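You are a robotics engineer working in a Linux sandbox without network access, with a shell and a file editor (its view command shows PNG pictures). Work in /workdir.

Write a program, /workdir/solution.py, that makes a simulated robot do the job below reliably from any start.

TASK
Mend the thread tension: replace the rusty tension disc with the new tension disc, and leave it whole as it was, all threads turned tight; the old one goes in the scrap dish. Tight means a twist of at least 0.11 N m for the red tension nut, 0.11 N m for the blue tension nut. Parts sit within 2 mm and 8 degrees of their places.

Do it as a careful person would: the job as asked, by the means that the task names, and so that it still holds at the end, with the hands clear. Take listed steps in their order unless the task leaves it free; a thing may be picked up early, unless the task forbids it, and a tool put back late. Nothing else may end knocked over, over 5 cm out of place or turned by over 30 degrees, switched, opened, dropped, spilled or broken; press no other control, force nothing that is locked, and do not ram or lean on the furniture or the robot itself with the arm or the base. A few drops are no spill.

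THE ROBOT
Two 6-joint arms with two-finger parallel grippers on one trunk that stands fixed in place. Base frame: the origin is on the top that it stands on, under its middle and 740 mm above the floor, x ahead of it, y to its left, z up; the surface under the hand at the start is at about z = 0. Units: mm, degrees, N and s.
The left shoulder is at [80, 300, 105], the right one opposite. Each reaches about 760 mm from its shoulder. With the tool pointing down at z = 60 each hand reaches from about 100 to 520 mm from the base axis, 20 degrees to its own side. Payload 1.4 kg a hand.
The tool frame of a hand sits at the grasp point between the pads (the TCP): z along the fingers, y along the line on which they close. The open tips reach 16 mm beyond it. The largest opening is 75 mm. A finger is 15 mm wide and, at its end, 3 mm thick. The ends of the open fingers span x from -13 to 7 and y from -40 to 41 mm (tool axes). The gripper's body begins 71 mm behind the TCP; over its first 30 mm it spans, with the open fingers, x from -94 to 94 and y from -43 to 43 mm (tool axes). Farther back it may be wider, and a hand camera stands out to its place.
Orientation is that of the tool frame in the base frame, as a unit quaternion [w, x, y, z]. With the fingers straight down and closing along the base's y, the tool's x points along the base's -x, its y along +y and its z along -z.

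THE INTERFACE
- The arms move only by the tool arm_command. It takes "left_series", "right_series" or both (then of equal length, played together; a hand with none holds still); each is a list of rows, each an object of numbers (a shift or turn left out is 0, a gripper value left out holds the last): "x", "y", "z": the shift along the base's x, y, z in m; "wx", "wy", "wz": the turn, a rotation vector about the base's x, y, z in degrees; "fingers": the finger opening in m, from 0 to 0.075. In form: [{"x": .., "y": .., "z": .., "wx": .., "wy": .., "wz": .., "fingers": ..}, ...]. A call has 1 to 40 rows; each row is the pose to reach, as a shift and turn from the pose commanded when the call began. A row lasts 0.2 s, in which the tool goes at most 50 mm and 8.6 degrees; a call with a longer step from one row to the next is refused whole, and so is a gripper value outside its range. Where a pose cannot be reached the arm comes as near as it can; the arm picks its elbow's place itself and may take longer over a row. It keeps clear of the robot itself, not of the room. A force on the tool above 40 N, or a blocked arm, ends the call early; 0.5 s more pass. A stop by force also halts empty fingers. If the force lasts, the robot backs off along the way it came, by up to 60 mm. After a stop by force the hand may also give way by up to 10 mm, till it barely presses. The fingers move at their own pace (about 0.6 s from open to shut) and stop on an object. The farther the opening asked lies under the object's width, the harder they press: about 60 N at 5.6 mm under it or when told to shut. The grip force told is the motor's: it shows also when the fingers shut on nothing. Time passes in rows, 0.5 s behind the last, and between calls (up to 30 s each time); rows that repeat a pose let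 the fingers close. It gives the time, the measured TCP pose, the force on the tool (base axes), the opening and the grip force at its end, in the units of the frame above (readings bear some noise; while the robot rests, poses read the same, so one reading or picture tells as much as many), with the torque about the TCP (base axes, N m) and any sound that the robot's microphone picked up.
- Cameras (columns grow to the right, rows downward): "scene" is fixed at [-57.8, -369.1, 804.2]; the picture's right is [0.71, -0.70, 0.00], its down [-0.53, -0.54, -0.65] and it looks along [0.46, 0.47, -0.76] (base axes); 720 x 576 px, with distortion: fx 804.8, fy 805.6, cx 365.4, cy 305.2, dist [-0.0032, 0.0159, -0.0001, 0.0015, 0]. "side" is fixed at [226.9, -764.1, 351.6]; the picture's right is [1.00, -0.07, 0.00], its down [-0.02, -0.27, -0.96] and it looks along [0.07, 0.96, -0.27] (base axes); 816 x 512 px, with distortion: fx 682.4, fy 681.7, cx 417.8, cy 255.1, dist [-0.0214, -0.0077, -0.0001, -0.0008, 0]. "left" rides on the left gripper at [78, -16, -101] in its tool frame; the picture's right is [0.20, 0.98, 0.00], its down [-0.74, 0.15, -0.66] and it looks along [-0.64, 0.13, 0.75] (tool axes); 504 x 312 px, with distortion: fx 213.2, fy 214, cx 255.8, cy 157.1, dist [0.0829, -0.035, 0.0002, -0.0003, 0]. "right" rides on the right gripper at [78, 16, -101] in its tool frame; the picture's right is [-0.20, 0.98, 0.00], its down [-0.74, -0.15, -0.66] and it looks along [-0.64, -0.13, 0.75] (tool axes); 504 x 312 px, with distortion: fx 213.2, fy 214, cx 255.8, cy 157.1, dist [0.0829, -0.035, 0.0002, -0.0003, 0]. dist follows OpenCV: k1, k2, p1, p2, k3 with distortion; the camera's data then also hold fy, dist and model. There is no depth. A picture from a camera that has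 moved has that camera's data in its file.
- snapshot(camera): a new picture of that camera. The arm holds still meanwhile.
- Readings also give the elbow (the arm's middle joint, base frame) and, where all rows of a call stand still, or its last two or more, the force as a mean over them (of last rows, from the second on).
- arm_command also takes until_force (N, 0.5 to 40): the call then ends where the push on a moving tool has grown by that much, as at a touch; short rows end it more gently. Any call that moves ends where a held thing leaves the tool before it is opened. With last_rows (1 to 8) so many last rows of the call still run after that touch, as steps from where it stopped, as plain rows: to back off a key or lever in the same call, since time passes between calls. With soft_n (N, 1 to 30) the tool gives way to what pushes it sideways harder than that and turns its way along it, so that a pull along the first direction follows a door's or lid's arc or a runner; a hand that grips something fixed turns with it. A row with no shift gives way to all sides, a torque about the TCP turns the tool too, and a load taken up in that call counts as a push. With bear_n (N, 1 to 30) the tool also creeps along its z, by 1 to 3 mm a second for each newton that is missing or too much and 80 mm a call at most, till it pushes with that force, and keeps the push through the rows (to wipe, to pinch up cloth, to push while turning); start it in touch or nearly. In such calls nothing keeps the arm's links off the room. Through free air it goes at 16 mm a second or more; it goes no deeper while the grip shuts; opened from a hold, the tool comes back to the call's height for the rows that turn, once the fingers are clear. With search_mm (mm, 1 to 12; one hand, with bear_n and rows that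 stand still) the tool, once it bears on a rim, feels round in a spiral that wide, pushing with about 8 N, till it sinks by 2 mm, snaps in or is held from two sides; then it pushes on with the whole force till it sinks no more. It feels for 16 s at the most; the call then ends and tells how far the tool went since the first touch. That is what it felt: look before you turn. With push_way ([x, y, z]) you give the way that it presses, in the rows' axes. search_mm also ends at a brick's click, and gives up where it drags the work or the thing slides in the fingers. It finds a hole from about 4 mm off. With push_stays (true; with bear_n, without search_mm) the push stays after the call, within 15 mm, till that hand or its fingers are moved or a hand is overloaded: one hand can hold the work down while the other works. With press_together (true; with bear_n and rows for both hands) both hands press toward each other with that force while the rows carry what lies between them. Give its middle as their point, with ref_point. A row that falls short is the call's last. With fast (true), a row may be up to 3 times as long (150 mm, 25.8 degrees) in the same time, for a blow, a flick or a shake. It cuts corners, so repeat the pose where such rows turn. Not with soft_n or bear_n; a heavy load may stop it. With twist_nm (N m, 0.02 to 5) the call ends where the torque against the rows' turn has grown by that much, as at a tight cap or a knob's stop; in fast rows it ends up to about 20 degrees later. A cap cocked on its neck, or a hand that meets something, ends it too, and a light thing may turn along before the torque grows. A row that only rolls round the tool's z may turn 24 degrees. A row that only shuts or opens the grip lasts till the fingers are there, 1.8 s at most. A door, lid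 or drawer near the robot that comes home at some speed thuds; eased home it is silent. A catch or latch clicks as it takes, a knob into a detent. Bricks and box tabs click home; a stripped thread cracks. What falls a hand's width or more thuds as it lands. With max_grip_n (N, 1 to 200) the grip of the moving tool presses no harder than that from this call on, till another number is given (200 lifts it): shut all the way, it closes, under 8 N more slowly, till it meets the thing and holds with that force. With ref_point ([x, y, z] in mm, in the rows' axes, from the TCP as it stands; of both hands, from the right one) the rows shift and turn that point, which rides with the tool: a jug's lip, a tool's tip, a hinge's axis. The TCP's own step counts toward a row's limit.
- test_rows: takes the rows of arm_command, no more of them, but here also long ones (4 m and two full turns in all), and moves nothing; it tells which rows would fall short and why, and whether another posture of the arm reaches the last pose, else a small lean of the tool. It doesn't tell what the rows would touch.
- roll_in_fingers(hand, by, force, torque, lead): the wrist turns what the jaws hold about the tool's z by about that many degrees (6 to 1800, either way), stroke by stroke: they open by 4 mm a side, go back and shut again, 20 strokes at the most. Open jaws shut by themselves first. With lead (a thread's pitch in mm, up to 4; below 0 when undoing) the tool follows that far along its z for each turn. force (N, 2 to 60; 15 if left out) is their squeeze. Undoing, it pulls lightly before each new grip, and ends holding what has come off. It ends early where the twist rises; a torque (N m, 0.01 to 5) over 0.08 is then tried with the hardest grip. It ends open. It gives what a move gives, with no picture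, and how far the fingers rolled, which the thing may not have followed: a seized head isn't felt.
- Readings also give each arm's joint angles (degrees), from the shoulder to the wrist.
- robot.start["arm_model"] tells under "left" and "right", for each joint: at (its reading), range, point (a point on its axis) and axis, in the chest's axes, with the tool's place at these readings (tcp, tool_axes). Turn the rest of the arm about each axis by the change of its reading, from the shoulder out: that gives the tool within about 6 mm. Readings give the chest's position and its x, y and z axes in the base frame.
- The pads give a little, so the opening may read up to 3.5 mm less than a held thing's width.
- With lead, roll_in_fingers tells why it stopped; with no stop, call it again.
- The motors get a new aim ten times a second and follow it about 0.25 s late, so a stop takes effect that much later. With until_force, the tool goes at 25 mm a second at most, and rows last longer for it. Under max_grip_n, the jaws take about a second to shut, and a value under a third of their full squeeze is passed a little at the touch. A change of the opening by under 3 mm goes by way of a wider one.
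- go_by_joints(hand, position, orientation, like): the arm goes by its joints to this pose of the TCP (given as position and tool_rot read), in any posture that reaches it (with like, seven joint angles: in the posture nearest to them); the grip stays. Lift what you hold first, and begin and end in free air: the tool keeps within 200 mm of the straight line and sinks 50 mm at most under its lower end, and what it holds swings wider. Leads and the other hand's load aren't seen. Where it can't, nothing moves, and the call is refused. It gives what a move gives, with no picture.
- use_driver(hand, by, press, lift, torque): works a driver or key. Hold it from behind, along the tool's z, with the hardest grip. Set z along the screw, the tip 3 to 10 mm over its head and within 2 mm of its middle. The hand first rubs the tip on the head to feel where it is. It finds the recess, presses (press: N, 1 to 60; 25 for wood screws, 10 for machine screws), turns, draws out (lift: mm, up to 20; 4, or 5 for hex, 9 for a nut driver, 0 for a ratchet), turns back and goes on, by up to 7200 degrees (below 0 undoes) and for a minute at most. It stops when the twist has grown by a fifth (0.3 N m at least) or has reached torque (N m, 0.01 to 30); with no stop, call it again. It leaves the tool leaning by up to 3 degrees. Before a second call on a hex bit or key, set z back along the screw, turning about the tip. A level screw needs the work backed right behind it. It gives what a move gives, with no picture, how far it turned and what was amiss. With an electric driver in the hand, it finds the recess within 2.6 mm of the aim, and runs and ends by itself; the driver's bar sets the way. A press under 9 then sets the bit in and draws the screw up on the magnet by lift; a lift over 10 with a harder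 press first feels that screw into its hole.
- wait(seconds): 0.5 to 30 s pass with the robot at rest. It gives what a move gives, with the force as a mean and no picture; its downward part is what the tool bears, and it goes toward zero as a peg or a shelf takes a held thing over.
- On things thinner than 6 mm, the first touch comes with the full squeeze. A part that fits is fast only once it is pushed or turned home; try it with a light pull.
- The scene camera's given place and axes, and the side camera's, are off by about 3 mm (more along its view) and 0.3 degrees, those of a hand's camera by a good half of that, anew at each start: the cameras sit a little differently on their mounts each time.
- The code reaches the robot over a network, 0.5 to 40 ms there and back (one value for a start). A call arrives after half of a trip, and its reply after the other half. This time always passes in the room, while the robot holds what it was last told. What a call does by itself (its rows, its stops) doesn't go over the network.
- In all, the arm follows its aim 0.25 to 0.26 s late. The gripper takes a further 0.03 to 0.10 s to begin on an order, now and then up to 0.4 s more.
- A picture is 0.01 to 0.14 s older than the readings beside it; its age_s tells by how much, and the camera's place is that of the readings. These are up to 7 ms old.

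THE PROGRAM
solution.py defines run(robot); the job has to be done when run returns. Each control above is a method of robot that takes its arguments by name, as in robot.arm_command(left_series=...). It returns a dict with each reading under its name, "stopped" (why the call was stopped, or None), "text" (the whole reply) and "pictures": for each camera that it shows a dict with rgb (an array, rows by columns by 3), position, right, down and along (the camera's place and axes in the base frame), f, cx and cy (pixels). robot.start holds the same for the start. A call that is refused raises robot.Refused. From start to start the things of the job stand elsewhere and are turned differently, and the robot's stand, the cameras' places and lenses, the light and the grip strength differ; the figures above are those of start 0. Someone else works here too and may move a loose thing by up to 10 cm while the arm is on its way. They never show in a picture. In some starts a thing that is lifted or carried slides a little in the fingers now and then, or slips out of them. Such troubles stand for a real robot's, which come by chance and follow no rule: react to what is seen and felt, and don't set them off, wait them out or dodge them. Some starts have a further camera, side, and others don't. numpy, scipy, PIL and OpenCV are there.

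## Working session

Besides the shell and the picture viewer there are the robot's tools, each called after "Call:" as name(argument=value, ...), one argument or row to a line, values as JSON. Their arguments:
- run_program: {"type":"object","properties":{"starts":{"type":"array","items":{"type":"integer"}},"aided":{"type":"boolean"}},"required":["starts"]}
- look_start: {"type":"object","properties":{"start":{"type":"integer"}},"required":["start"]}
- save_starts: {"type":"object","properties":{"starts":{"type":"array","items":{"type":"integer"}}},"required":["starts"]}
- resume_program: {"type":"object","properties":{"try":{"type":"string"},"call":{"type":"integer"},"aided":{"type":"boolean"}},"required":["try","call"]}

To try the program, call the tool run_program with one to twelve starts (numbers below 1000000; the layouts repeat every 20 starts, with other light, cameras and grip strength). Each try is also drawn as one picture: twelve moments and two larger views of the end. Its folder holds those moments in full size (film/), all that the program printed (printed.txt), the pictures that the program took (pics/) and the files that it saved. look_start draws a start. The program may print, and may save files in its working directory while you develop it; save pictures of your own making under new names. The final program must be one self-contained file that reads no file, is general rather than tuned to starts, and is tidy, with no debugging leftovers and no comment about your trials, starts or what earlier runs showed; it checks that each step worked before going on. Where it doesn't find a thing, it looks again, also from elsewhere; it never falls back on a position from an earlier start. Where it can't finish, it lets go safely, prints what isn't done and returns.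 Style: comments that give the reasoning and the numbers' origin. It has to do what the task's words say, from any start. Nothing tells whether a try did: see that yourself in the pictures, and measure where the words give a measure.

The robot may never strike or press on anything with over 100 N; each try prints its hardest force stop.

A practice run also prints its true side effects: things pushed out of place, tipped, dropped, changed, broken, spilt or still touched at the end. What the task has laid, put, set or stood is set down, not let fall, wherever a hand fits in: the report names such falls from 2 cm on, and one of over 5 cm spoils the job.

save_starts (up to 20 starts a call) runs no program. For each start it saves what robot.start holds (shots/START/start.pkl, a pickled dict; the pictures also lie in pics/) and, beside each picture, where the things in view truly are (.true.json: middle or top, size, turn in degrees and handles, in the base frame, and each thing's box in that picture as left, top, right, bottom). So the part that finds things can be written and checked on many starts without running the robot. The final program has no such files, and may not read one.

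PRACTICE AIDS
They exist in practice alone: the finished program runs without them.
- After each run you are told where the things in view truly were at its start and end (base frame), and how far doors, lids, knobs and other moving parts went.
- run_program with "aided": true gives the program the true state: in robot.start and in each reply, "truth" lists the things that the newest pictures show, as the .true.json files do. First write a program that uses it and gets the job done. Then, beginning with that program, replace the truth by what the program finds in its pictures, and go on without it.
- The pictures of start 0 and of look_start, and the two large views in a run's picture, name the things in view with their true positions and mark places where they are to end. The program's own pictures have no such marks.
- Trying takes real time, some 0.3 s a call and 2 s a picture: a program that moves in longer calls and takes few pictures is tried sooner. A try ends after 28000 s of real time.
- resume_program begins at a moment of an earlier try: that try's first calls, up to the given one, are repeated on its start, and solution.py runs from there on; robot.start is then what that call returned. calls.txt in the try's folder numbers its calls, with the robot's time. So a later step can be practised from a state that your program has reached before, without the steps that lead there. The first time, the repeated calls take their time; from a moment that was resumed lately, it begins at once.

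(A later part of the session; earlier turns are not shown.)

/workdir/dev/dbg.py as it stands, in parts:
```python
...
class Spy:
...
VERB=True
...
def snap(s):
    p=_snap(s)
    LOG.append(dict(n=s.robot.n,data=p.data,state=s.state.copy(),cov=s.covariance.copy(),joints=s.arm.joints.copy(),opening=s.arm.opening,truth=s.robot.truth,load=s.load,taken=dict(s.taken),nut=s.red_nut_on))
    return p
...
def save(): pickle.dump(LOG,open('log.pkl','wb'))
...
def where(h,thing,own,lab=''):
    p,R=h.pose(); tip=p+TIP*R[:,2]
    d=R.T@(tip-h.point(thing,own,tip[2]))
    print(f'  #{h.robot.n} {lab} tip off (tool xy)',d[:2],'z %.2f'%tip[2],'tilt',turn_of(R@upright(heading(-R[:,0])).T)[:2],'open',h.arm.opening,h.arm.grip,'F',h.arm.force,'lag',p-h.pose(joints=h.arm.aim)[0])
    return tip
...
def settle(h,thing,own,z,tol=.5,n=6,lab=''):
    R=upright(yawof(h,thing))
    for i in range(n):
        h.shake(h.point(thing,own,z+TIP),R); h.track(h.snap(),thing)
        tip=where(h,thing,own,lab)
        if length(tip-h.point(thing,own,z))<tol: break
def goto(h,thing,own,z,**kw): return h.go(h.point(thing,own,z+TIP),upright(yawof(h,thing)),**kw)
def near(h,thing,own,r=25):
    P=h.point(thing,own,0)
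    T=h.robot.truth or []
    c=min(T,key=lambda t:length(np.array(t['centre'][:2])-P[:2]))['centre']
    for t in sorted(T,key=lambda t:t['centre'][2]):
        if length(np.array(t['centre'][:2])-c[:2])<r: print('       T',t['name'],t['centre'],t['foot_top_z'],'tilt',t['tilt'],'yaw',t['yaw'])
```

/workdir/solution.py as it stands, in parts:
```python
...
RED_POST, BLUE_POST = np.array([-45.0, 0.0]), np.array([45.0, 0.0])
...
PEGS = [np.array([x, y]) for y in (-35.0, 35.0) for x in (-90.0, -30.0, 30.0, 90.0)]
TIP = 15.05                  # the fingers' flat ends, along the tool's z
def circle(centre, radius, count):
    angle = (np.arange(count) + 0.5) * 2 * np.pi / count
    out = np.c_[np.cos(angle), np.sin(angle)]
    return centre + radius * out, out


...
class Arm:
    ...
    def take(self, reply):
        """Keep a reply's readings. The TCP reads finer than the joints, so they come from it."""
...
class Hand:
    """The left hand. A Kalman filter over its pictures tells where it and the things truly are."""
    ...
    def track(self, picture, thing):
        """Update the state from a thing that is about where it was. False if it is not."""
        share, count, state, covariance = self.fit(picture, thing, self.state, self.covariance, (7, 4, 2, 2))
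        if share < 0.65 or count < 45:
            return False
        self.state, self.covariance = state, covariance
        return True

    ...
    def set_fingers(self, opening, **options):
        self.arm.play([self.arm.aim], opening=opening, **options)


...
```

```bash
cd /workdir; cat runs/011_start13/printed.txt | cut -c1-330| head -70
```

```text
     fit#2 fingers share 0.96 n 71 shift [0. 0. 0.]
     fit#4 block share 0.86 n 125 shift [-11.97   3.73   1.98]
     fit#4 tray share 0.83 n 220 shift [-0.62 -1.07 -0.24]
     fit#6 fingers share 0.86 n 64 shift [ 0.03  0.   -0.03]
  #9  tip off (tool xy) [0.42 0.25] z 113.38 tilt [0.54 0.13] open 38.0 0.0 F [0.7 0.2 0.4] lag [-0.19 -0.06 -0.39]
  #11  tip off (tool xy) [0.   0.26] z 114.78 tilt [-0.01 -0.  ] open 38.0 0.1 F [ 0.5 -0.7  0.4] lag [-0.14 -0.07 -0.05]
  #13 ff tip off (tool xy) [-1.15 -0.63] z 93.15 tilt [-0.29 -0.27] open 38.0 0.1 F [-0.2  0.2  0.7] lag [ 0.58 -1.24  0.95]
  #15  tip off (tool xy) [0.27 0.03] z 91.21 tilt [0.19 0.07] open 38.0 0.2 F [-0.2 -1.2  0.2] lag [ 0.06  0.12 -0.13]
  #17  tip off (tool xy) [0.12 0.22] z 92.49 tilt [-0.06 -0.07] open 38.0 0.1 F [ 0.3  0.1 -0.6] lag [0.02 0.18 0.14]
sag [-0.09 -0.1  -0.13 -0.03 -0.1   0.17]
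[ 37.45   1.28 106.94  74.4   87.02 104.54]
  #19 free tip off (tool xy) [-1.12 -1.85] z 94.59 tilt [-0.12 -0.34] open 38.0 0.1 F [ 2.1 -1.5  1. ] lag [ 0.96 -1.18  1.9 ]
  #21 free shaken tip off (tool xy) [0.49 0.32] z 92.71 tilt [-0.2  -0.04] open 38.0 0.0 F [-0.8  0.8 -0.4] lag [ 0.09 -0.02  0.22]
[  53.83    1.72  106.77   74.07   87.13 -102.22]
  #23 free tip off (tool xy) [0.93 0.27] z 92.22 tilt [-0.55 -0.39] open 38.0 0.0 F [ 1.2 -2.7  0. ] lag [ 3.18 -0.01  1.2 ]
  #25 free shaken tip off (tool xy) [-0.41 -0.17] z 91.09 tilt [0.01 0.16] open 38.0 0.1 F [ 0.5  0.6 -0.2] lag [-0.23 -0.01 -0.27]
0 tq [0.07, 0.13, -0.08] rise 0.1 [ 4.3 -2.4 -0.2] [-1.5  0.  -6.7] 34.7
  #29 pull tip off (tool xy) [-1.6  -0.05] z 92.14 tilt [0.83 0.28] open 23.8 11.9 F [-1.5  0.  -6.7] lag [-1.1   1.26 -6.37]
     true red tension nut [249.0, 82.0, 100.0] [93.0, 108.0] tilt 0 yaw 142.0
  #32 back tip off (tool xy) [0.43 0.87] z 93.08 tilt [0.06 0.01] open 37.8 0.1 F [ 0.2  0.6 -0.2] lag [ 0.33 -0.36  0.24]
1 tq [-0.09, -0.05, -0.08] rise 0.2 [ 2.6 -1.4 -0.5] [-1.6  0.5 -5.3] 46.8
  #36 pull tip off (tool xy) [-0.71 -0.17] z 93.46 tilt [ 0.19 -0.08] open 24.5 9.6 F [-1.6  0.5 -5.3] lag [ 0.02  0.61 -4.74]
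     true red tension nut [249.0, 82.0, 101.0] [93.0, 108.0] tilt 0 yaw 5.0
  #39 back tip off (tool xy) [0.47 0.49] z 93.31 tilt [-0.09 -0.01] open 38.5 0.2 F [0.1 0.5 0.2] lag [ 0.27 -0.14  0.06]
2 tq [0.12, 0.0, 0.0] rise 0.2 [ 2.8 -1.7  1.6] [ 0.4  0.2 -4.1] 59.8
  #43 pull tip off (tool xy) [-1.32 -0.2 ] z 93.77 tilt [ 0.75 -0.42] open 23.8 14.4 F [ 0.4  0.2 -4.1] lag [ 0.62  0.99 -4.97]
     true red tension nut [249.0, 82.0, 101.0] [94.0, 109.0] tilt 0 yaw -131.0
  #46 back tip off (tool xy) [0.29 0.28] z 93.65 tilt [ 0.02 -0.01] open 37.8 0.0 F [ 1.6 -0.4  0. ] lag [ 0.15 -0.09 -0.07]
3 tq [0.08, 0.12, -0.05] rise 0.5 [ 2.7 -2.2  0.8] [-0.6  1.6 -6. ] 72.2
  #50 pull tip off (tool xy) [-0.91 -0.21] z 94.01 tilt [ 0.45 -0.4 ] open 24.2 9.7 F [-0.6  1.6 -6. ] lag [ 0.35  0.63 -5.45]
     true red tension nut [249.0, 82.0, 102.0] [94.0, 109.0] tilt 0 yaw 92.0
  #53 back tip off (tool xy) [ 0.14 -0.99] z 94.38 tilt [0.1  0.17] open 38.2 0.1 F [-0.6  0.4 -0.9] lag [-0.13  0.47 -0.01]
4 tq [0.06, -0.03, -0.06] rise 0.2 [ 3.  -1.   1.4] [-1.   2.1 -4.6] 84.6
  #57 pull tip off (tool xy) [-1.7  -0.14] z 94.55 tilt [ 0.54 -0.51] open 23.8 13.6 F [-1.   2.1 -4.6] lag [ 0.75  1.2  -5.56]
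     true red tension nut [249.0, 82.0, 103.0] [95.0, 110.0] tilt 0 yaw -43.0
  #60 back tip off (tool xy) [0.07 0.05] z 95.39 tilt [-0.06 -0.1 ] open 37.8 0.1 F [ 0.5 -1.  -0.4] lag [-0.02 -0.02  0.2 ]
5 tq [-0.14, -0.07, -0.06] rise 0.5 [2.5 1.  2.3] [-0.3  1.4 -3.3] 96.7
  #64 pull tip off (tool xy) [-1.84 -0.11] z 95.78 tilt [ 0.84 -0.2 ] open 24.0 15.3 F [-0.3  1.4 -3.3] lag [ 0.94  1.19 -4.76]
     true red tension nut [249.0, 82.0, 103.0] [96.0, 111.0] tilt 0 yaw -179.0
  #67 back tip off (tool xy) [0.01 0.52] z 95.82 tilt [-0.01 -0.06] open 38.0 0.1 F [ 1.7 -2.2  0.6] lag [ 0.05 -0.26  0.11]
6 tq [0.06, -0.08, -0.09] rise 0.2 [ 3.6 -2.7  0.3] [ 1.3  0.3 -4.1] 109.3
  #71 pull tip off (tool xy) [-1.68 -0.11] z 95.78 tilt [ 0.6  -0.26] open 24.0 14.3 F [ 1.3  0.3 -4.1] lag [ 0.58  1.37 -5.41]
     true red tension nut [249.0, 82.0, 104.0] [96.0, 111.0] tilt 0 yaw 45.0
  #74 back tip off (tool xy) [ 0.32 -0.16] z 95.87 tilt [-0.04  0.12] open 38.0 0.1 F [ 0.1 -1.   0.4] lag [ 0.09  0.11 -0.16]
7 tq [0.0, 0.06, -0.03] rise 0.3 [ 4.2 -1.4  0.1] [-1.3  1.3 -6.2] 121.8
  #78 pull tip off (tool xy) [-2.04 -0.09] z 96.16 tilt [ 0.65 -0.38] open 24.0 14.4 F [-1.3  1.3 -6.2] lag [ 0.82  1.66 -5.59]
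     true red tension nut [249.0, 82.0, 104.0] [97.0, 112.0] tilt 0 yaw -92.0
  #81 back tip off (tool xy) [0.67 0.91] z 97.06 tilt [-0.22 -0.27] open 38.0 0.1 F [-0.8  0.7 -0.6] lag [ 0.39 -0.3   0.13]
8 tq [0.05, 0.05, -0.04] rise 0.0 [ 3.3 -0.5  1.5] [ 0.3 -0.4 -4.9] 134.4
  #85 pull tip off (tool xy) [-1.62 -0.11] z 97.28 tilt [ 0.54 -0.25] open 24.0 14.9 F [ 0.3 -0.4 -4.9] lag [ 0.45  1.1  -5.18]
     true red tension nut [249.0, 82.0, 105.0] [98.0, 113.0] tilt 0 yaw 132.0
  #88 back tip off (tool xy) [-0.93 -1.32] z 96.72 tilt [0.26 0.31] open 38.0 0.0 F [0.3 0.  0. ] lag [-0.68  0.4  -0.34]
9 tq [0.04, 0.01, -0.02] rise 3.8 [ 3.  -1.8  1.2] [-0.5  0.8 -1.2] 147.0
  #92 pull tip off (tool xy) [-2.21  0.77] z 102.82 tilt [ 0.66 -0.57] open 23.8 14.4 F [-0.5  0.8 -1.2] lag [ 0.92  1.66 -0.24]
     true red tension nut [248.0, 82.0, 111.0] [104.0, 119.0] tilt 0 yaw -6.0
     true red tension nut [248.0, 83.0, 126.0] [119.0, 134.0] tilt 0 yaw -76.0
       T felt pad [249.0, 82.0, 54.0] [52.0, 56.0] tilt 0 yaw -74.0
       T tension disc [249.0, 82.0, 61.0] [59.0, 63.0] tilt 0 yaw -74.0
       T felt pad [249.0, 82.0, 65.0] [63.0, 67.0] tilt 0 yaw -74.0
       T spring cup [249.0, 82.0, 70.0] [67.0, 74.0] tilt 0 yaw -74.0
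       T cone spring [249.0, 82.0, 79.0] [70.0, 88.0] tilt 0 yaw -74.0
       T stop washer [249.0, 82.0, 90.0] [88.0, 92.0] tilt 0 yaw -74.0
       T red tension nut [248.0, 83.0, 126.0] [119.0, 134.0] tilt 0 yaw -76.0
```

```bash
cd /workdir && tail -3 runs/011_start13/calls.txt && python3 - <<'EOF'
s=open('dev/dbg.py').read()
s=s.replace("taken=dict(s.taken),nut=s.red_nut_on))","taken=dict(s.taken),nut=s.red_nut_on,arm=(s.arm.aim.copy(),s.arm.sag.copy(),s.arm.push.copy())))")
s+='''
def resumed(robot):
    import base64,zlib
    d=pickle.loads(zlib.decompress(base64.b64decode(RESUME)))
    robot=Spy(robot); robot.start=d['start']; robot.n=d['n']
    h=Hand(robot); h.arm.take(robot.wait(seconds=.5))
    h.state,h.covariance,h.load,h.taken,h.red_nut_on=d['state'],d['cov'],d['load'],d['taken'],d['nut']
    h.known={'block','tray'}; h.last_view=h.arm.joints
    if 'arm' in d: h.arm.aim,h.arm.sag,h.arm.push=d['arm']
    else: h.arm.aim=h.arm.joints.copy()
    return robot,h
'''
open('dev/dbg.py','w').write(s)
EOF
cat > dev/mkres.py <<'EOF'
import sys,pickle,base64,zlib
run,n=sys.argv[1],int(sys.argv[2])
L=pickle.load(open(run+'/log.pkl','rb')); e=[e for e in L if e['n']==n][0]
st=pickle.load(open('/workdir/shots/%d/start.pkl'%(int(run.rstrip('/').split('start')[-1])%20),'rb'))
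e={k:v for k,v in e.items() if k not in('data','truth')}
e['start']=e.get('start') or {k:v for k,v in st.items() if k not in('pictures','truth')}
print("RESUME=%r"%base64.b64encode(zlib.compress(pickle.dumps(e))).decode())
EOF
cat > dev/e8.py <<'EOF'
def run(robot):
    global VERB
    robot,h=resumed(robot); a=h.arm; VERB=False
    def put(peg,under,height):
        # under: part foot minus tips
        goto(h,'block',RED_POST,122,step=8)
        goto(h,'tray',PEGS[peg],122); h.track(h.snap(),'tray')
        goto(h,'tray',PEGS[peg],45-under); settle(h,'tray',PEGS[peg],35-under,.6,lab='hover'); near(h,'tray',PEGS[peg])
        h.taken[peg]=height
        goto(h,'tray',PEGS[peg],18.5-under,step=2); h.track(h.snap(),'tray'); where(h,'tray',PEGS[peg],'down'); near(h,'tray',PEGS[peg])
        h.set_fingers(42); h.load=None
        goto(h,'tray',PEGS[peg],50,step=8); h.track(h.snap(),'tray'); near(h,'tray',PEGS[peg])
        goto(h,'tray',PEGS[peg],122)
    def load(r,lo,hi):
        c=circle(np.zeros(2),r+1.5,16)[0]; h.load=np.vstack([np.c_[c,np.full(16,TIP-z)] for z in(lo-1,hi+1)])
    load(12,1,16); put(4,1.2,15)
    for name,tips,foot,top,r,peg,g in(('washer',85.5,88,92,10.5,5,20),('spring',75,70,88,10,6,12),('cup',68,67,74,15,7,20),('felt',63.8,63,67,14,0,15),('disc',60.3,59.5,63,16,1,20),('rusty',55.5,56,59.5,16,2,20)):
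        print('=====',name)
        goto(h,'block',RED_POST,122); h.track(h.snap(),'block')
        goto(h,'block',RED_POST,tips+3,step=10); settle(h,'block',RED_POST,tips,.5)
        h.set_fingers(0,max_grip_n=g); load(r,foot-tips,top-tips); h.track(h.snap(),'block'); tip=where(h,'block',RED_POST,'gripped')
        goto(h,'block',RED_POST,110+tips-foot,step=3); h.track(h.snap(),'block'); where(h,'block',RED_POST,'lifted'); near(h,'block',RED_POST)
        if a.opening<8: break
        put(peg,foot-tip[2],top-foot); save()
    save()
EOF
python3 dev/mkres.py runs/011_start13 95 > /tmp/res.py; cat src/[a-d]_*.py dev/dbg.py /tmp/res.py dev/e8.py > solution.py
```

```text
93 147.9 s arm_command
94 149.4 s arm_command
95 149.4 s snapshot
```

Call:
resume_program(
  try="011_start13",
  call=95,
  aided=true,
)

```text
start 13: the program ran to its end; ended at 425 s after 221 calls; force stops 0; side effects: none; picture: runs/012_start13/film.png
truly, at the start (base frame, mm): tension block middle [262.0, 38.0, 52.0], turned -74.0 degrees; felt pad middle [249.0, 82.0, 54.0], turned -74.0 degrees; tension disc middle [231.0, 201.0, 22.0], turned -85.0 degrees; tension disc middle [249.0, 82.0, 61.0], turned -74.0 degrees; felt pad middle [249.0, 82.0, 65.0], turned -74.0 degrees; spring cup middle [249.0, 82.0, 70.0], turned -74.0 degrees; cone spring middle [249.0, 82.0, 79.0], turned -74.0 degrees; stop washer middle [249.0, 82.0, 90.0], turned -74.0 degrees; felt pad middle [274.0, -5.0, 54.0], turned -74.0 degrees; tension disc middle [274.0, -5.0, 58.0], turned -74.0 degrees; tension disc middle [274.0, -5.0, 61.0], turned -74.0 degrees; felt pad middle [274.0, -5.0, 65.0], turned -74.0 degrees; spring cup middle [274.0, -5.0, 71.0], turned -74.0 degrees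; cone spring middle [274.0, -5.0, 79.0], turned -74.0 degrees; stop washer middle [274.0, -5.0, 90.0], turned -74.0 degrees; red tension nut middle [249.0, 82.0, 100.0], turned -74.0 degrees
truly, at the end (base frame, mm): tension block middle [262.0, 38.0, 52.0], turned -74.0 degrees; felt pad middle [249.0, 82.0, 54.0], turned -75.0 degrees; tension disc middle [231.0, 201.0, 22.0], turned -85.0 degrees; tension disc middle [222.0, 320.0, 30.0], turned -77.0 degrees; felt pad middle [215.0, 380.0, 22.0], turned -66.0 degrees; spring cup middle [301.0, 207.0, 24.0], turned -66.0 degrees; cone spring middle [295.0, 267.0, 21.0], turned -71.0 degrees; stop washer middle [290.0, 327.0, 22.0], turned -66.0 degrees; felt pad middle [274.0, -5.0, 54.0], turned -74.0 degrees; tension disc middle [274.0, -5.0, 58.0], turned -74.0 degrees; tension disc middle [274.0, -5.0, 61.0], turned -74.0 degrees; felt pad middle [274.0, -5.0, 65.0], turned -74.0 degrees; spring cup middle [274.0, -5.0, 71.0], turned -74.0 degrees; cone spring middle [274.0, -5.0, 79.0], turned -74.0 degrees; stop washer middle [274.0, -5.0, 90.0], turned -74.0 degrees; red tension nut middle [283.0, 387.0, 28.0], turned -67.0 degrees
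[0.05 0.07] open 30.8 16.5 F [ 0.6  0.4 -1.5] lag [-0.04  0.14 -0.23]
  #273 hover tip off (tool xy) [-0.15 -0.13] z 35.29 tilt [ 0.05 -0.11] open 30.8 16.2 F [-2.1  0.3 -1.3] lag [-0.07 -0.07 -0.03]
       T tension disc [220.0, 320.0, 36.0] [34.0, 39.0] tilt 1 yaw -67.0
  #275 down tip off (tool xy) [-2.9  -0.06] z 28.14 tilt [ 0.03 -0.88] open 31.0 16.6 F [ 0.1 -0.7  9.8] lag [3.31 0.55 8.98]
       T tension disc [223.0, 320.0, 32.0] [22.0, 42.0] tilt 23 yaw -68.0
       T tension disc [222.0, 320.0, 30.0] [12.0, 48.0] tilt 56 yaw -77.0
===== rusty
  #284  tip off (tool xy) [-2.55  1.75] z 56.72 tilt [-0.13  0.22] open 42.0 0.0 F [-1.9  2.1 -0.6] lag [1.01 0.35 0.29]
  #286  tip off (tool xy) [-0.65  0.01] z 55.54 tilt [0.03 0.15] open 42.0 0.1 F [ 0.2  0.  -1. ] lag [ 0.26 -0.14  0.07]
  #288  tip off (tool xy) [-0.72 -0.35] z 55.53 tilt [-0.02 -0.12] open 42.0 0.1 F [ 3.  -1.4  1.6] lag [ 0.2  -0.17  0.04]
  #290  tip off (tool xy) [ 0.04 -0.25] z 55.92 tilt [-0.18 -0.03] open 42.0 0.0 F [-1.  -0.2 -0.7] lag [-0.03  0.08  0.07]
  #292 gripped tip off (tool xy) [ 0.15 -0.14] z 55.93 tilt [-0.15 -0.01] open 30.8 17.1 F [-2.1  0.9  0.6] lag [-0.14 -0.02  0.07]
  #294 lifted tip off (tool xy) [ 0.11 -0.1 ] z 109.08 tilt [-0.16 -0.12] open 30.8 16.6 F [ 0.4  1.1 -1.1] lag [-0.45  0.45 -0.  ]
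       T felt pad [249.0, 82.0, 54.0] [52.0, 56.0] tilt 0 yaw -75.0
  #300 hover tip off (tool xy) [ 1.7  -0.38] z 33.93 tilt [0.23 0.04] open 30.8 16.1 F [1.3 0.4 0.6] lag [-0.36 -0.29 -0.3 ]
  #302 hover tip off (tool xy) [ 0.2  -0.57] z 35.33 tilt [-0.21 -0.15] open 30.8 16.4 F [-0.5 -0.7 -1.1] lag [-0.05 -0.1   0.13]
  #304 hover tip off (tool xy) [-0.3   0.45] z 34.62 tilt [ 0.06 -0.13] open 30.8 16.3 F [ 0.4  0.4 -0.6] lag [ 0.05  0.02 -0.11]
  #306 hover tip off (tool xy) [-0.59 -0.34] z 35.46 tilt [ 0.   -0.16] open 30.8 16.4 F [-0.4  0.2 -0.4] lag [ 0.19 -0.12  0.2 ]
  #308 hover tip off (tool xy) [0.39 0.24] z 34.53 tilt [0.12 0.2 ] open 30.8 16.5 F [ 0.1 -0.7 -1.2] lag [-0.09  0.08 -0.11]
  #310 hover tip off (tool xy) [0.08 0.02] z 34.91 tilt [-0.17 -0.13] open 30.8 16.8 F [-0.5 -0.8 -0.6] lag [-0.01  0.   -0.01]
       T tension disc [231.0, 201.0, 22.0] [20.0, 24.0] tilt 180 yaw -85.0
  #312 down tip off (tool xy) [ 0.23 -0.47] z 19.57 tilt [0.07 0.14] open 30.8 16.2 F [0.4 0.7 2.2] lag [-0.05 -0.17  0.78]
       T tension disc [231.0, 201.0, 22.0] [20.0, 24.0] tilt 180 yaw -85.0
       T tension disc [231.0, 201.0, 22.0] [20.0, 24.0] tilt 180 yaw -85.0
```

```bash
cd /workdir; cat runs/012*/printed.txt | cut -c1-230| grep -v "^       T .*-74.0$" | head -150
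```

```text
   >> 96 wait {'seconds': 0.5} | clock: 150.4 ; left_wrist_force: [-1.4, 3.0, -0.9] ; left_mean force: [-1.94, 2.04, -1.12] ; left_ft_torque: [0.02, -0.02, 0.02] ; left_opening: 23.8 ; left_finger_force: 14.5
  #102 hover tip off (tool xy) [ 1.73 -2.58] z 33.96 tilt [-0.04  0.46] open 23.8 13.8 F [ 2.5  0.7 -0.1] lag [-0.07 -0.52 -0.02]
  #104 hover tip off (tool xy) [-0.1 -1.7] z 33.80 tilt [-0.08  0.08] open 23.8 14.1 F [-0.3 -0.1 -0.8] lag [-0.04 -0.45  0.  ]
  #106 hover tip off (tool xy) [ 0.23 -0.99] z 34.33 tilt [ 0.03 -0.04] open 23.8 14.3 F [-1.1 -0.6  0. ] lag [-0.06 -0.34  0.16]
  #108 hover tip off (tool xy) [-0.67 -0.12] z 33.28 tilt [0.02 0.03] open 23.8 14.0 F [-0.7 -0.4  0. ] lag [ 0.14  0.05 -0.19]
  #110 hover tip off (tool xy) [1.13 0.22] z 32.97 tilt [0.04 0.13] open 23.8 14.3 F [-1.3 -0.8 -1.1] lag [-0.36  0.05 -0.21]
  #112 hover tip off (tool xy) [-0.54  1.  ] z 34.25 tilt [-0.05 -0.06] open 23.8 14.0 F [-0.8 -1.1 -0.7] lag [0.17 0.28 0.14]
       T red tension nut [282.0, 387.0, 43.0] [35.0, 50.0] tilt 1 yaw -67.0
  #114 down tip off (tool xy) [-1.77  0.22] z 19.02 tilt [-0.07 -0.28] open 23.8 13.9 F [-0.3  0.6  3.4] lag [1.56 0.5  1.54]
       T red tension nut [282.0, 387.0, 28.0] [20.0, 35.0] tilt 0 yaw -67.0
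       T red tension nut [282.0, 387.0, 28.0] [20.0, 35.0] tilt 0 yaw -67.0
===== washer
  #123  tip off (tool xy) [-0.72 -0.7 ] z 85.51 tilt [-0.21  0.38] open 41.8 0.1 F [ 0.2 -0.6  0.6] lag [ 0.49 -0.2  -0.  ]
  #125  tip off (tool xy) [-0.84 -0.72] z 85.12 tilt [-0.02  0.08] open 41.8 0.1 F [-0.5 -0.3 -0.1] lag [ 0.31 -0.28 -0.09]
  #127  tip off (tool xy) [0.12 0.25] z 85.73 tilt [0.05 0.23] open 41.8 0.1 F [ 0.5 -0.4  0. ] lag [-0.07  0.1   0.06]
  #129 gripped tip off (tool xy) [0.05 0.24] z 85.72 tilt [0.05 0.23] open 20.5 16.2 F [ 0.9 -1.4 -0.3] lag [0.14 0.3  0.06]
  #131 lifted tip off (tool xy) [-0.27 -0.07] z 106.73 tilt [-0.    0.09] open 20.5 16.6 F [-0.4  0.3 -1.7] lag [ 0.13  0.17 -0.54]
       T stop washer [250.0, 81.0, 111.0] [109.0, 113.0] tilt 0 yaw -76.0
  #137 hover tip off (tool xy) [ 2.04 -2.04] z 32.63 tilt [0.17 0.08] open 20.5 16.6 F [-0.7  0.  -0.4] lag [-0.47 -0.42 -0.05]
  #139 hover tip off (tool xy) [ 0.24 -0.29] z 32.95 tilt [ 0.02 -0.04] open 20.5 15.6 F [-1.7 -0.1  0.1] lag [-0.1  -0.12  0.06]
       T stop washer [289.0, 327.0, 37.0] [34.0, 39.0] tilt 1 yaw -66.0
  #141 down tip off (tool xy) [-0.72 -0.05] z 18.40 tilt [ 0.03 -0.22] open 20.5 16.8 F [0.4 0.6 4.1] lag [1.32 0.29 1.82]
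       T stop washer [290.0, 327.0, 22.0] [20.0, 24.0] tilt 1 yaw -66.0
       T stop washer [290.0, 327.0, 22.0] [20.0, 24.0] tilt 0 yaw -66.0
===== spring
  #150  tip off (tool xy) [-1.62  0.25] z 75.35 tilt [-0.2  0.1] open 42.5 0.0 F [-0.9  0.8 -0.2] lag [ 0.6  -0.08  0.14]
  #152  tip off (tool xy) [-0.96  0.19] z 74.17 tilt [0.14 0.07] open 42.5 0.1 F [ 0.6 -0.6  1. ] lag [ 0.31 -0.09 -0.26]
  #154  tip off (tool xy) [-0.12  0.84] z 74.48 tilt [0.14 0.16] open 42.5 0.1 F [ 0.3 -0.3 -0.7] lag [ 0.01  0.19 -0.19]
  #156  tip off (tool xy) [ 0.29 -0.29] z 75.42 tilt [-0.19 -0.19] open 42.5 0.1 F [1.1 0.  0. ] lag [ 0.04 -0.04  0.12]
  #158  tip off (tool xy) [-0.03 -0.22] z 75.53 tilt [0.01 0.03] open 42.5 0.1 F [-0.2  0.2 -0.8] lag [ 0.05 -0.02  0.13]
  #160  tip off (tool xy) [0.16 0.04] z 75.10 tilt [0.   0.03] open 42.5 0.0 F [ 2.3 -0.4  0. ] lag [-0.01  0.04  0.07]
  #162 gripped tip off (tool xy) [0.15 0.01] z 75.29 tilt [ 0.01 -0.  ] open 17.0 8.8 F [ 1.3  0.2 -0.2] lag [-0.33 -0.16  0.27]
  #164 lifted tip off (tool xy) [ 0.07 -0.6 ] z 114.34 tilt [-0.17 -0.18] open 17.0 8.8 F [-0.5  0.5 -1.6] lag [-1.11 -0.83 -0.36]
       T cone spring [249.0, 81.0, 118.0] [109.0, 127.0] tilt 0 yaw -78.0
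  #170 hover tip off (tool xy) [1.46 0.13] z 40.51 tilt [ 0.08 -0.05] open 17.0 9.5 F [-0.9 -0.7  0.3] lag [-0.37 -0.15 -0.  ]
  #172 hover tip off (tool xy) [ 0.89 -0.6 ] z 39.74 tilt [0.02 0.05] open 17.0 9.5 F [-1.7  0.4 -0.6] lag [-0.22 -0.19 -0.1 ]
  #174 hover tip off (tool xy) [ 0.17 -0.45] z 40.35 tilt [-0.03 -0.04] open 17.0 8.7 F [ 1.   0.  -0.5] lag [-0.07  0.05  0.02]
       T cone spring [295.0, 267.0, 43.0] [34.0, 52.0] tilt 0 yaw -69.0
  #176 down tip off (tool xy) [-0.84 -0.25] z 24.60 tilt [-0.04 -0.3 ] open 17.0 9.1 F [ 0.  -1.3  0.4] lag [ 1.38 -0.07  0.38]
       T cone spring [296.0, 267.0, 28.0] [19.0, 37.0] tilt 0 yaw -69.0
       T cone spring [295.0, 267.0, 21.0] [10.0, 32.0] tilt 9 yaw -70.0
===== cup
  #185  tip off (tool xy) [-0.51  0.08] z 68.26 tilt [0.05 0.3 ] open 42.0 0.1 F [-1.1  1.2 -0.9] lag [ 0.33 -0.08  0.08]
  #187  tip off (tool xy) [-1.3   0.19] z 68.63 tilt [-0.05 -0.12] open 42.0 0.0 F [-1.9  0.5 -1.1] lag [ 0.33 -0.03  0.11]
  #189  tip off (tool xy) [-0.1  -0.18] z 67.06 tilt [0.06 0.26] open 42.0 0.0 F [ 0.5 -0.8 -0.1] lag [ 0.23 -0.08 -0.17]
  #191  tip off (tool xy) [-0.23  0.09] z 67.69 tilt [0.11 0.01] open 42.0 0.1 F [1.  0.3 0.3] lag [ 0.    0.04 -0.14]
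  #193 gripped tip off (tool xy) [-0.23 -0.08] z 67.73 tilt [0.09 0.02] open 28.2 16.0 F [ 0.5 -0.8  0.2] lag [-0.12 -0.17 -0.14]
  #195 lifted tip off (tool xy) [0.1  0.33] z 110.22 tilt [-0.14 -0.13] open 28.2 16.5 F [ 0.3  0.9 -1.2] lag [-0.73  0.16 -0.51]
       T felt pad [249.0, 82.0, 54.0] [52.0, 56.0] tilt 0 yaw -75.0
       T tension disc [249.0, 82.0, 61.0] [60.0, 63.0] tilt 0 yaw -75.0
       T felt pad [249.0, 82.0, 65.0] [63.0, 67.0] tilt 0 yaw -75.0
       T spring cup [249.0, 82.0, 113.0] [110.0, 117.0] tilt 1 yaw -76.0
  #201 hover tip off (tool xy) [ 1.   -0.42] z 36.49 tilt [-0.   -0.06] open 28.2 16.2 F [ 1.4 -0.4 -0.3] lag [-0.17 -0.1   0.1 ]
  #203 hover tip off (tool xy) [ 0.99 -0.39] z 35.50 tilt [-0.08  0.19] open 28.2 16.7 F [-0.1 -0.2  0.3] lag [-0.23 -0.15 -0.07]
  #205 hover tip off (tool xy) [-0.05  0.07] z 35.65 tilt [-0.04 -0.05] open 28.2 16.6 F [0.1 0.  0. ] lag [ 0.02 -0.06 -0.03]
       T spring cup [300.0, 207.0, 38.0] [35.0, 42.0] tilt 1 yaw -66.0
  #207 down tip off (tool xy) [-0.88 -0.4 ] z 20.57 tilt [ 0.04 -0.3 ] open 28.2 16.7 F [ 0.  -1.6  2.4] lag [ 1.09 -0.37  1.62]
       T spring cup [301.0, 207.0, 24.0] [20.0, 27.0] tilt 1 yaw -66.0
       T spring cup [301.0, 207.0, 24.0] [20.0, 27.0] tilt 0 yaw -66.0
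===== felt
  #216  tip off (tool xy) [-0.32  0.91] z 64.14 tilt [0.25 0.07] open 42.2 0.0 F [ 1.  -0.1 -0.1] lag [0.29 0.04 0.09]
  #218  tip off (tool xy) [-0.14  0.43] z 63.82 tilt [0.18 0.09] open 42.2 0.1 F [-0.1 -0.1 -0.6] lag [0.07 0.11 0.01]
  #220 gripped tip off (tool xy) [-0.17  0.37] z 63.74 tilt [0.16 0.06] open 27.0 15.0 F [-1.1 -0.3 -0.2] lag [-0.47 -0.4  -0.39]
  #222 lifted tip off (tool xy) [-0.11 -0.38] z 110.32 tilt [-0.14 -0.14] open 27.0 15.2 F [ 0.2  0.5 -0.6] lag [-0.37 -0.12  0.03]
       T felt pad [249.0, 82.0, 54.0] [52.0, 56.0] tilt 0 yaw -75.0
       T tension disc [249.0, 82.0, 61.0] [60.0, 63.0] tilt 0 yaw -75.0
       T felt pad [249.0, 81.0, 112.0] [110.0, 114.0] tilt 0 yaw -75.0
  #228 hover tip off (tool xy) [ 2.11 -2.16] z 34.84 tilt [ 0.28 -0.25] open 27.0 15.5 F [-0.2  0.2 -0.1] lag [-0.54 -0.67 -0.22]
  #230 hover tip off (tool xy) [-0.14 -1.29] z 35.58 tilt [ 0.14 -0.07] open 27.0 15.4 F [ 0.  -0.3 -0.1] lag [-0.01 -0.22 -0.12]
  #232 hover tip off (tool xy) [ 0.53 -0.74] z 35.55 tilt [-0.07 -0.06] open 27.0 14.8 F [-0.2 -0.2 -0.6] lag [-0.17 -0.16  0.  ]
  #234 hover tip off (tool xy) [0.25 0.43] z 35.02 tilt [-0.01  0.14] open 27.0 14.7 F [-1.2 -0.6 -1. ] lag [-0.17  0.2  -0.24]
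  #236 hover tip off (tool xy) [ 0.1  -0.02] z 35.85 tilt [ 0.02 -0.13] open 27.0 15.3 F [-0.8 -0.2 -0.7] lag [ 0.12 -0.17  0.1 ]
       T felt pad [213.0, 380.0, 37.0] [35.0, 39.0] tilt 0 yaw -66.0
  #238 down tip off (tool xy) [-1.15 -0.24] z 20.80 tilt [-0.01 -0.13] open 27.0 15.3 F [-0.4 -0.1  4. ] lag [ 1.49 -0.05  1.47]
       T felt pad [215.0, 380.0, 22.0] [20.0, 24.0] tilt 0 yaw -66.0
       T felt pad [215.0, 380.0, 22.0] [20.0, 24.0] tilt 0 yaw -66.0
===== disc
  #247  tip off (tool xy) [-2.29  0.76] z 60.56 tilt [0.14 0.27] open 42.0 0.1 F [-0.1  0.3 -1.2] lag [0.99 0.03 0.01]
  #249  tip off (tool xy) [-1.57 -0.42] z 60.77 tilt [-0.18  0.05] open 42.0 0.1 F [-0.2 -0.3 -0.9] lag [ 0.47 -0.13  0.16]
  #251  tip off (tool xy) [0.23 1.43] z 60.13 tilt [0.21 0.05] open 42.0 0.1 F [-0.3  0.  -0.5] lag [-0.16  0.22 -0.03]
  #253  tip off (tool xy) [-0.45 -0.2 ] z 60.61 tilt [-0.05 -0.04] open 42.0 0.1 F [-1.1  1.4 -0.1] lag [ 0.14 -0.03  0.07]
  #255  tip off (tool xy) [ 0.23 -0.46] z 60.24 tilt [-0.06  0.1 ] open 42.0 0.1 F [-0.6  0.3 -0.1] lag [ 0.03 -0.02 -0.  ]
  #257  tip off (tool xy) [0.03 0.91] z 59.82 tilt [ 0.15 -0.12] open 42.0 0.0 F [ 1.  -1.4  0.1] lag [-0.06  0.1  -0.15]
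  #259 gripped tip off (tool xy) [0.2  0.27] z 59.88 tilt [-0.05  0.02] open 30.8 15.9 F [-0.8  0.5 -0.5] lag [ 0.02 -0.17 -0.07]
  #261 lifted tip off (tool xy) [0.3 0.2] z 110.38 tilt [-0.12  0.01] open 30.8 16.2 F [-0.8  0.5 -2.2] lag [-0.69  0.68 -0.09]
       T felt pad [249.0, 82.0, 54.0] [52.0, 56.0] tilt 0 yaw -75.0
       T tension disc [249.0, 82.0, 112.0] [110.0, 114.0] tilt 0 yaw -76.0
  #267 hover tip off (tool xy) [ 2.46 -2.41] z 34.88 tilt [-0.02  0.04] open 30.8 16.3 F [-0.8  0.4  0.8] lag [-0.62 -0.81 -0.24]
  #269 hover tip off (tool xy) [ 0.51 -0.5 ] z 35.02 tilt [0.01 0.07] open 30.8 16.1 F [ 0.3  1.  -1.1] lag [-0.09 -0.13 -0.09]
  #271 hover tip off (tool xy) [0.15 0.34] z 34.66 tilt [0.05 0.07] open 30.8 16.5 F [ 0.6  0.4 -1.5] lag [-0.04  0.14 -0.23]
  #273 hover tip off (tool xy) [-0.15 -0.13] z 35.29 tilt [ 0.05 -0.11] open 30.8 16.2 F [-2.1  0.3 -1.3] lag [-0.07 -0.07 -0.03]
       T tension disc [220.0, 320.0, 36.0] [34.0, 39.0] tilt 1 yaw -67.0
  #275 down tip off (tool xy) [-2.9  -0.06] z 28.14 tilt [ 0.03 -0.88] open 31.0 16.6 F [ 0.1 -0.7  9.8] lag [3.31 0.55 8.98]
       T tension disc [223.0, 320.0, 32.0] [22.0, 42.0] tilt 23 yaw -68.0
       T tension disc [222.0, 320.0, 30.0] [12.0, 48.0] tilt 56 yaw -77.0
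===== rusty
  #284  tip off (tool xy) [-2.55  1.75] z 56.72 tilt [-0.13  0.22] open 42.0 0.0 F [-1.9  2.1 -0.6] lag [1.01 0.35 0.29]
  #286  tip off (tool xy) [-0.65  0.01] z 55.54 tilt [0.03 0.15] open 42.0 0.1 F [ 0.2  0.  -1. ] lag [ 0.26 -0.14  0.07]
  #288  tip off (tool xy) [-0.72 -0.35] z 55.53 tilt [-0.02 -0.12] open 42.0 0.1 F [ 3.  -1.4  1.6] lag [ 0.2  -0.17  0.04]
  #290  tip off (tool xy) [ 0.04 -0.25] z 55.92 tilt [-0.18 -0.03] open 42.0 0.0 F [-1.  -0.2 -0.7] lag [-0.03  0.08  0.07]
  #292 gripped tip off (tool xy) [ 0.15 -0.14] z 55.93 tilt [-0.15 -0.01] open 30.8 17.1 F [-2.1  0.9  0.6] lag [-0.14 -0.02  0.07]
  #294 lifted tip off (tool xy) [ 0.11 -0.1 ] z 109.08 tilt [-0.16 -0.12] open 30.8 16.6 F [ 0.4  1.1 -1.1] lag [-0.45  0.45 -0.  ]
       T felt pad [249.0, 82.0, 54.0] [52.0, 56.0] tilt 0 yaw -75.0
  #300 hover tip off (tool xy) [ 1.7  -0.38] z 33.93 tilt [0.23 0.04] open 30.8 16.1 F [1.3 0.4 0.6] lag [-0.36 -0.29 -0.3 ]
  #302 hover tip off (tool xy) [ 0.2  -0.57] z 35.33 tilt [-0.21 -0.15] open 30.8 16.4 F [-0.5 -0.7 -1.1] lag [-0.05 -0.1   0.13]
  #304 hover tip off (tool xy) [-0.3   0.45] z 34.62 tilt [ 0.06 -0.13] open 30.8 16.3 F [ 0.4  0.4 -0.6] lag [ 0.05  0.02 -0.11]
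  #306 hover tip off (tool xy) [-0.59 -0.34] z 35.46 tilt [ 0.   -0.16] open 30.8 16.4 F [-0.4  0.2 -0.4] lag [ 0.19 -0.12  0.2 ]
  #308 hover tip off (tool xy) [0.39 0.24] z 34.53 tilt [0.12 0.2 ] open 30.8 16.5 F [ 0.1 -0.7 -1.2] lag [-0.09  0.08 -0.11]
  #310 hover tip off (tool xy) [0.08 0.02] z 34.91 tilt [-0.17 -0.13] open 30.8 16.8 F [-0.5 -0.8 -0.6] lag [-0.01  0.   -0.01]
       T tension disc [231.0, 201.0, 22.0] [20.0, 24.0] tilt 180 yaw -85.0
  #312 down tip off (tool xy) [ 0.23 -0.47] z 19.57 tilt [0.07 0.14] open 30.8 16.2 F [0.4 0.7 2.2] lag [-0.05 -0.17  0.78]
       T tension disc [231.0, 201.0, 22.0] [20.0, 24.0] tilt 180 yaw -85.0
       T tension disc [231.0, 201.0, 22.0] [20.0, 24.0] tilt 180 yaw -85.0
```

```bash
cd /workdir && cat > dev/mont.py <<'EOF'
import sys,pickle,numpy as np,cv2
run=sys.argv[1]; ns=[int(x) for x in sys.argv[2].split(',')]
box=[int(x) for x in sys.argv[3].split(',')] if len(sys.argv)>3 else [200,70,320,170]
sc=int(sys.argv[4]) if len(sys.argv)>4 else 4
cols=int(sys.argv[5]) if len(sys.argv)>5 else 3
L={e['n']:e for e in pickle.load(open(run+'/log.pkl','rb'))}
ims=[]
for n in ns:
    n=min(L,key=lambda k:abs(k-n))
    im=cv2.resize(L[n]['data']['rgb'][box[1]:box[3],box[0]:box[2],::-1].copy(),None,fx=sc,fy=sc,interpolation=cv2.INTER_CUBIC)
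    cv2.putText(im,str(n),(4,18),0,.6,(0,255,255),2); ims.append(im)
while len(ims)%cols: ims.append(ims[0]*0)
cv2.imwrite('/tmp/v.png',np.vstack([np.hstack(ims[i:i+cols]) for i in range(0,len(ims),cols)]))
EOF
python3 dev/mont.py runs/012_start13 129,162,193,220,259,292,131,164,195,222,261,294 205,65,315,165 4 4
```

```text
(no output)
```

View /tmp/v.png

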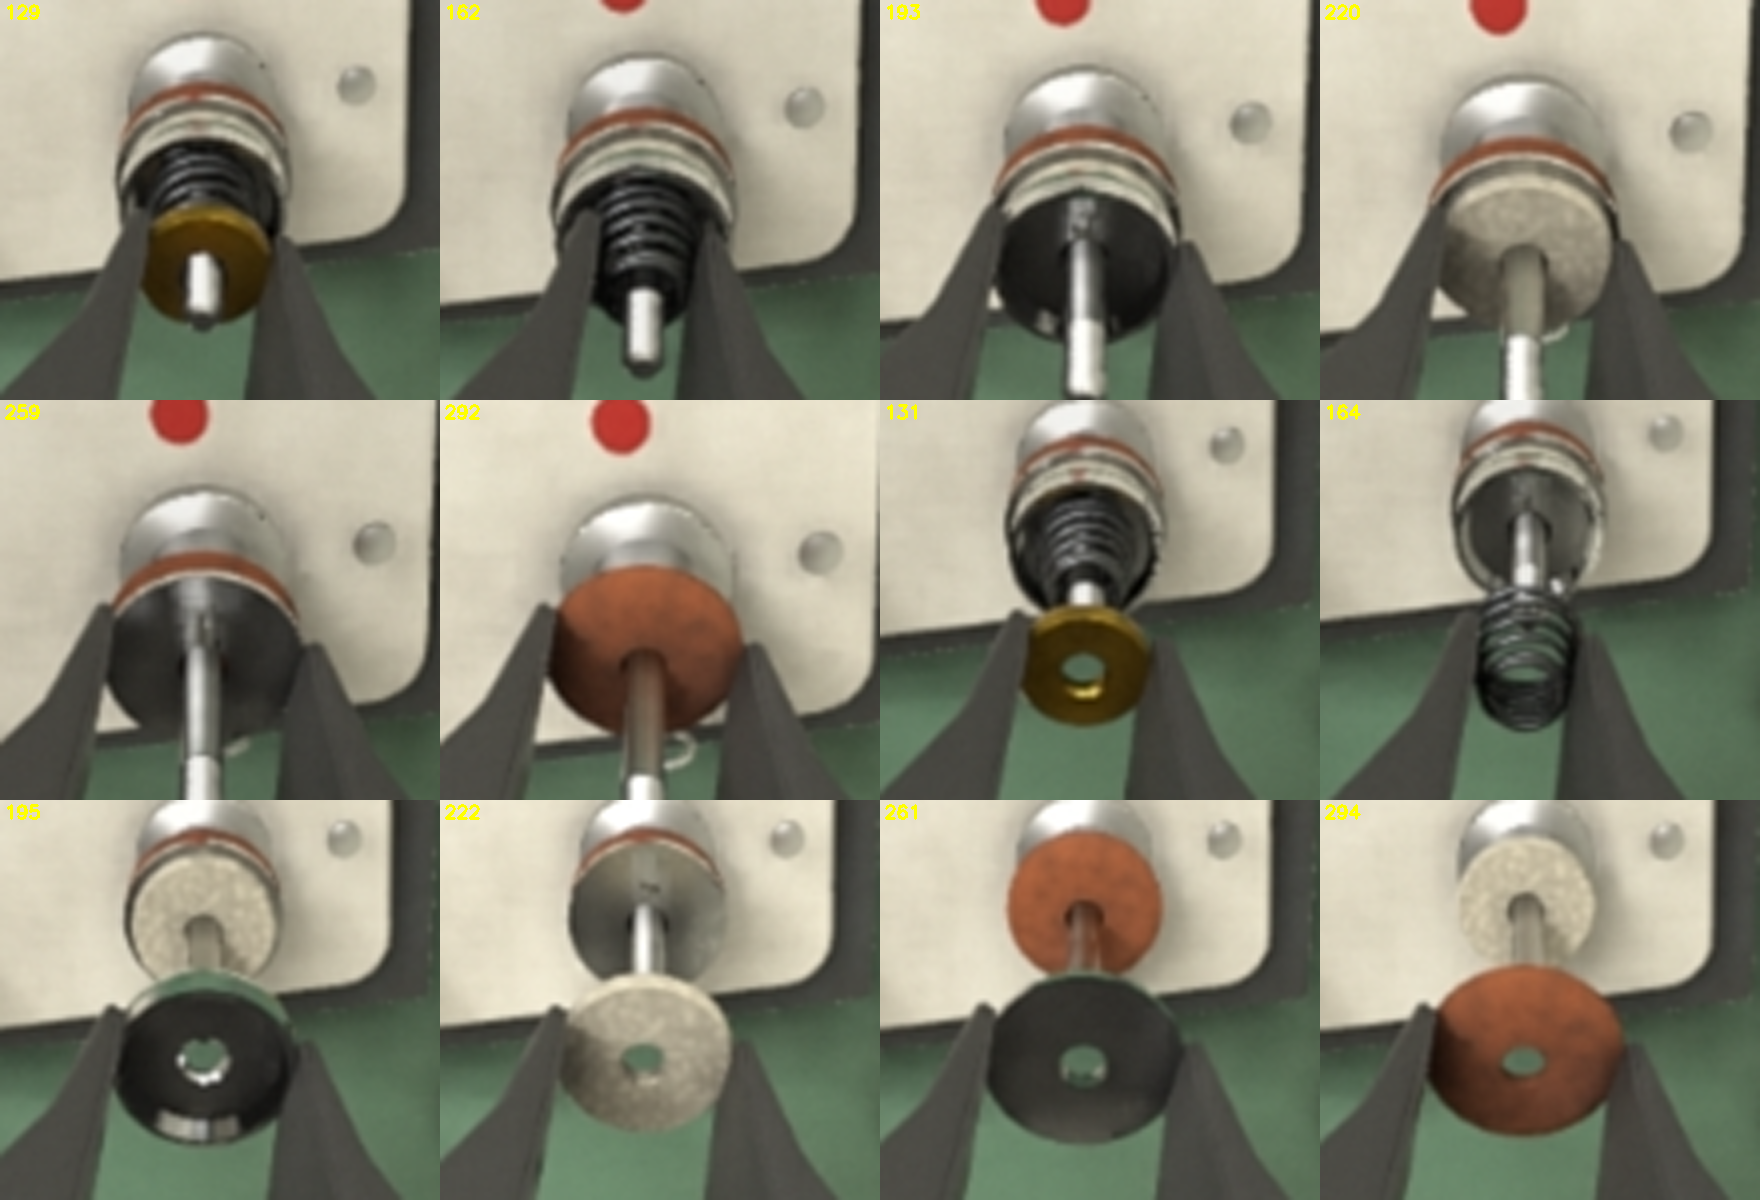

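```bash
cd /workdir && python3 dev/mont.py runs/012_start13 112,139,174,205,236,273,310,275,176,179,114,312 205,65,315,165 4 4
```

```text
(no output)
```

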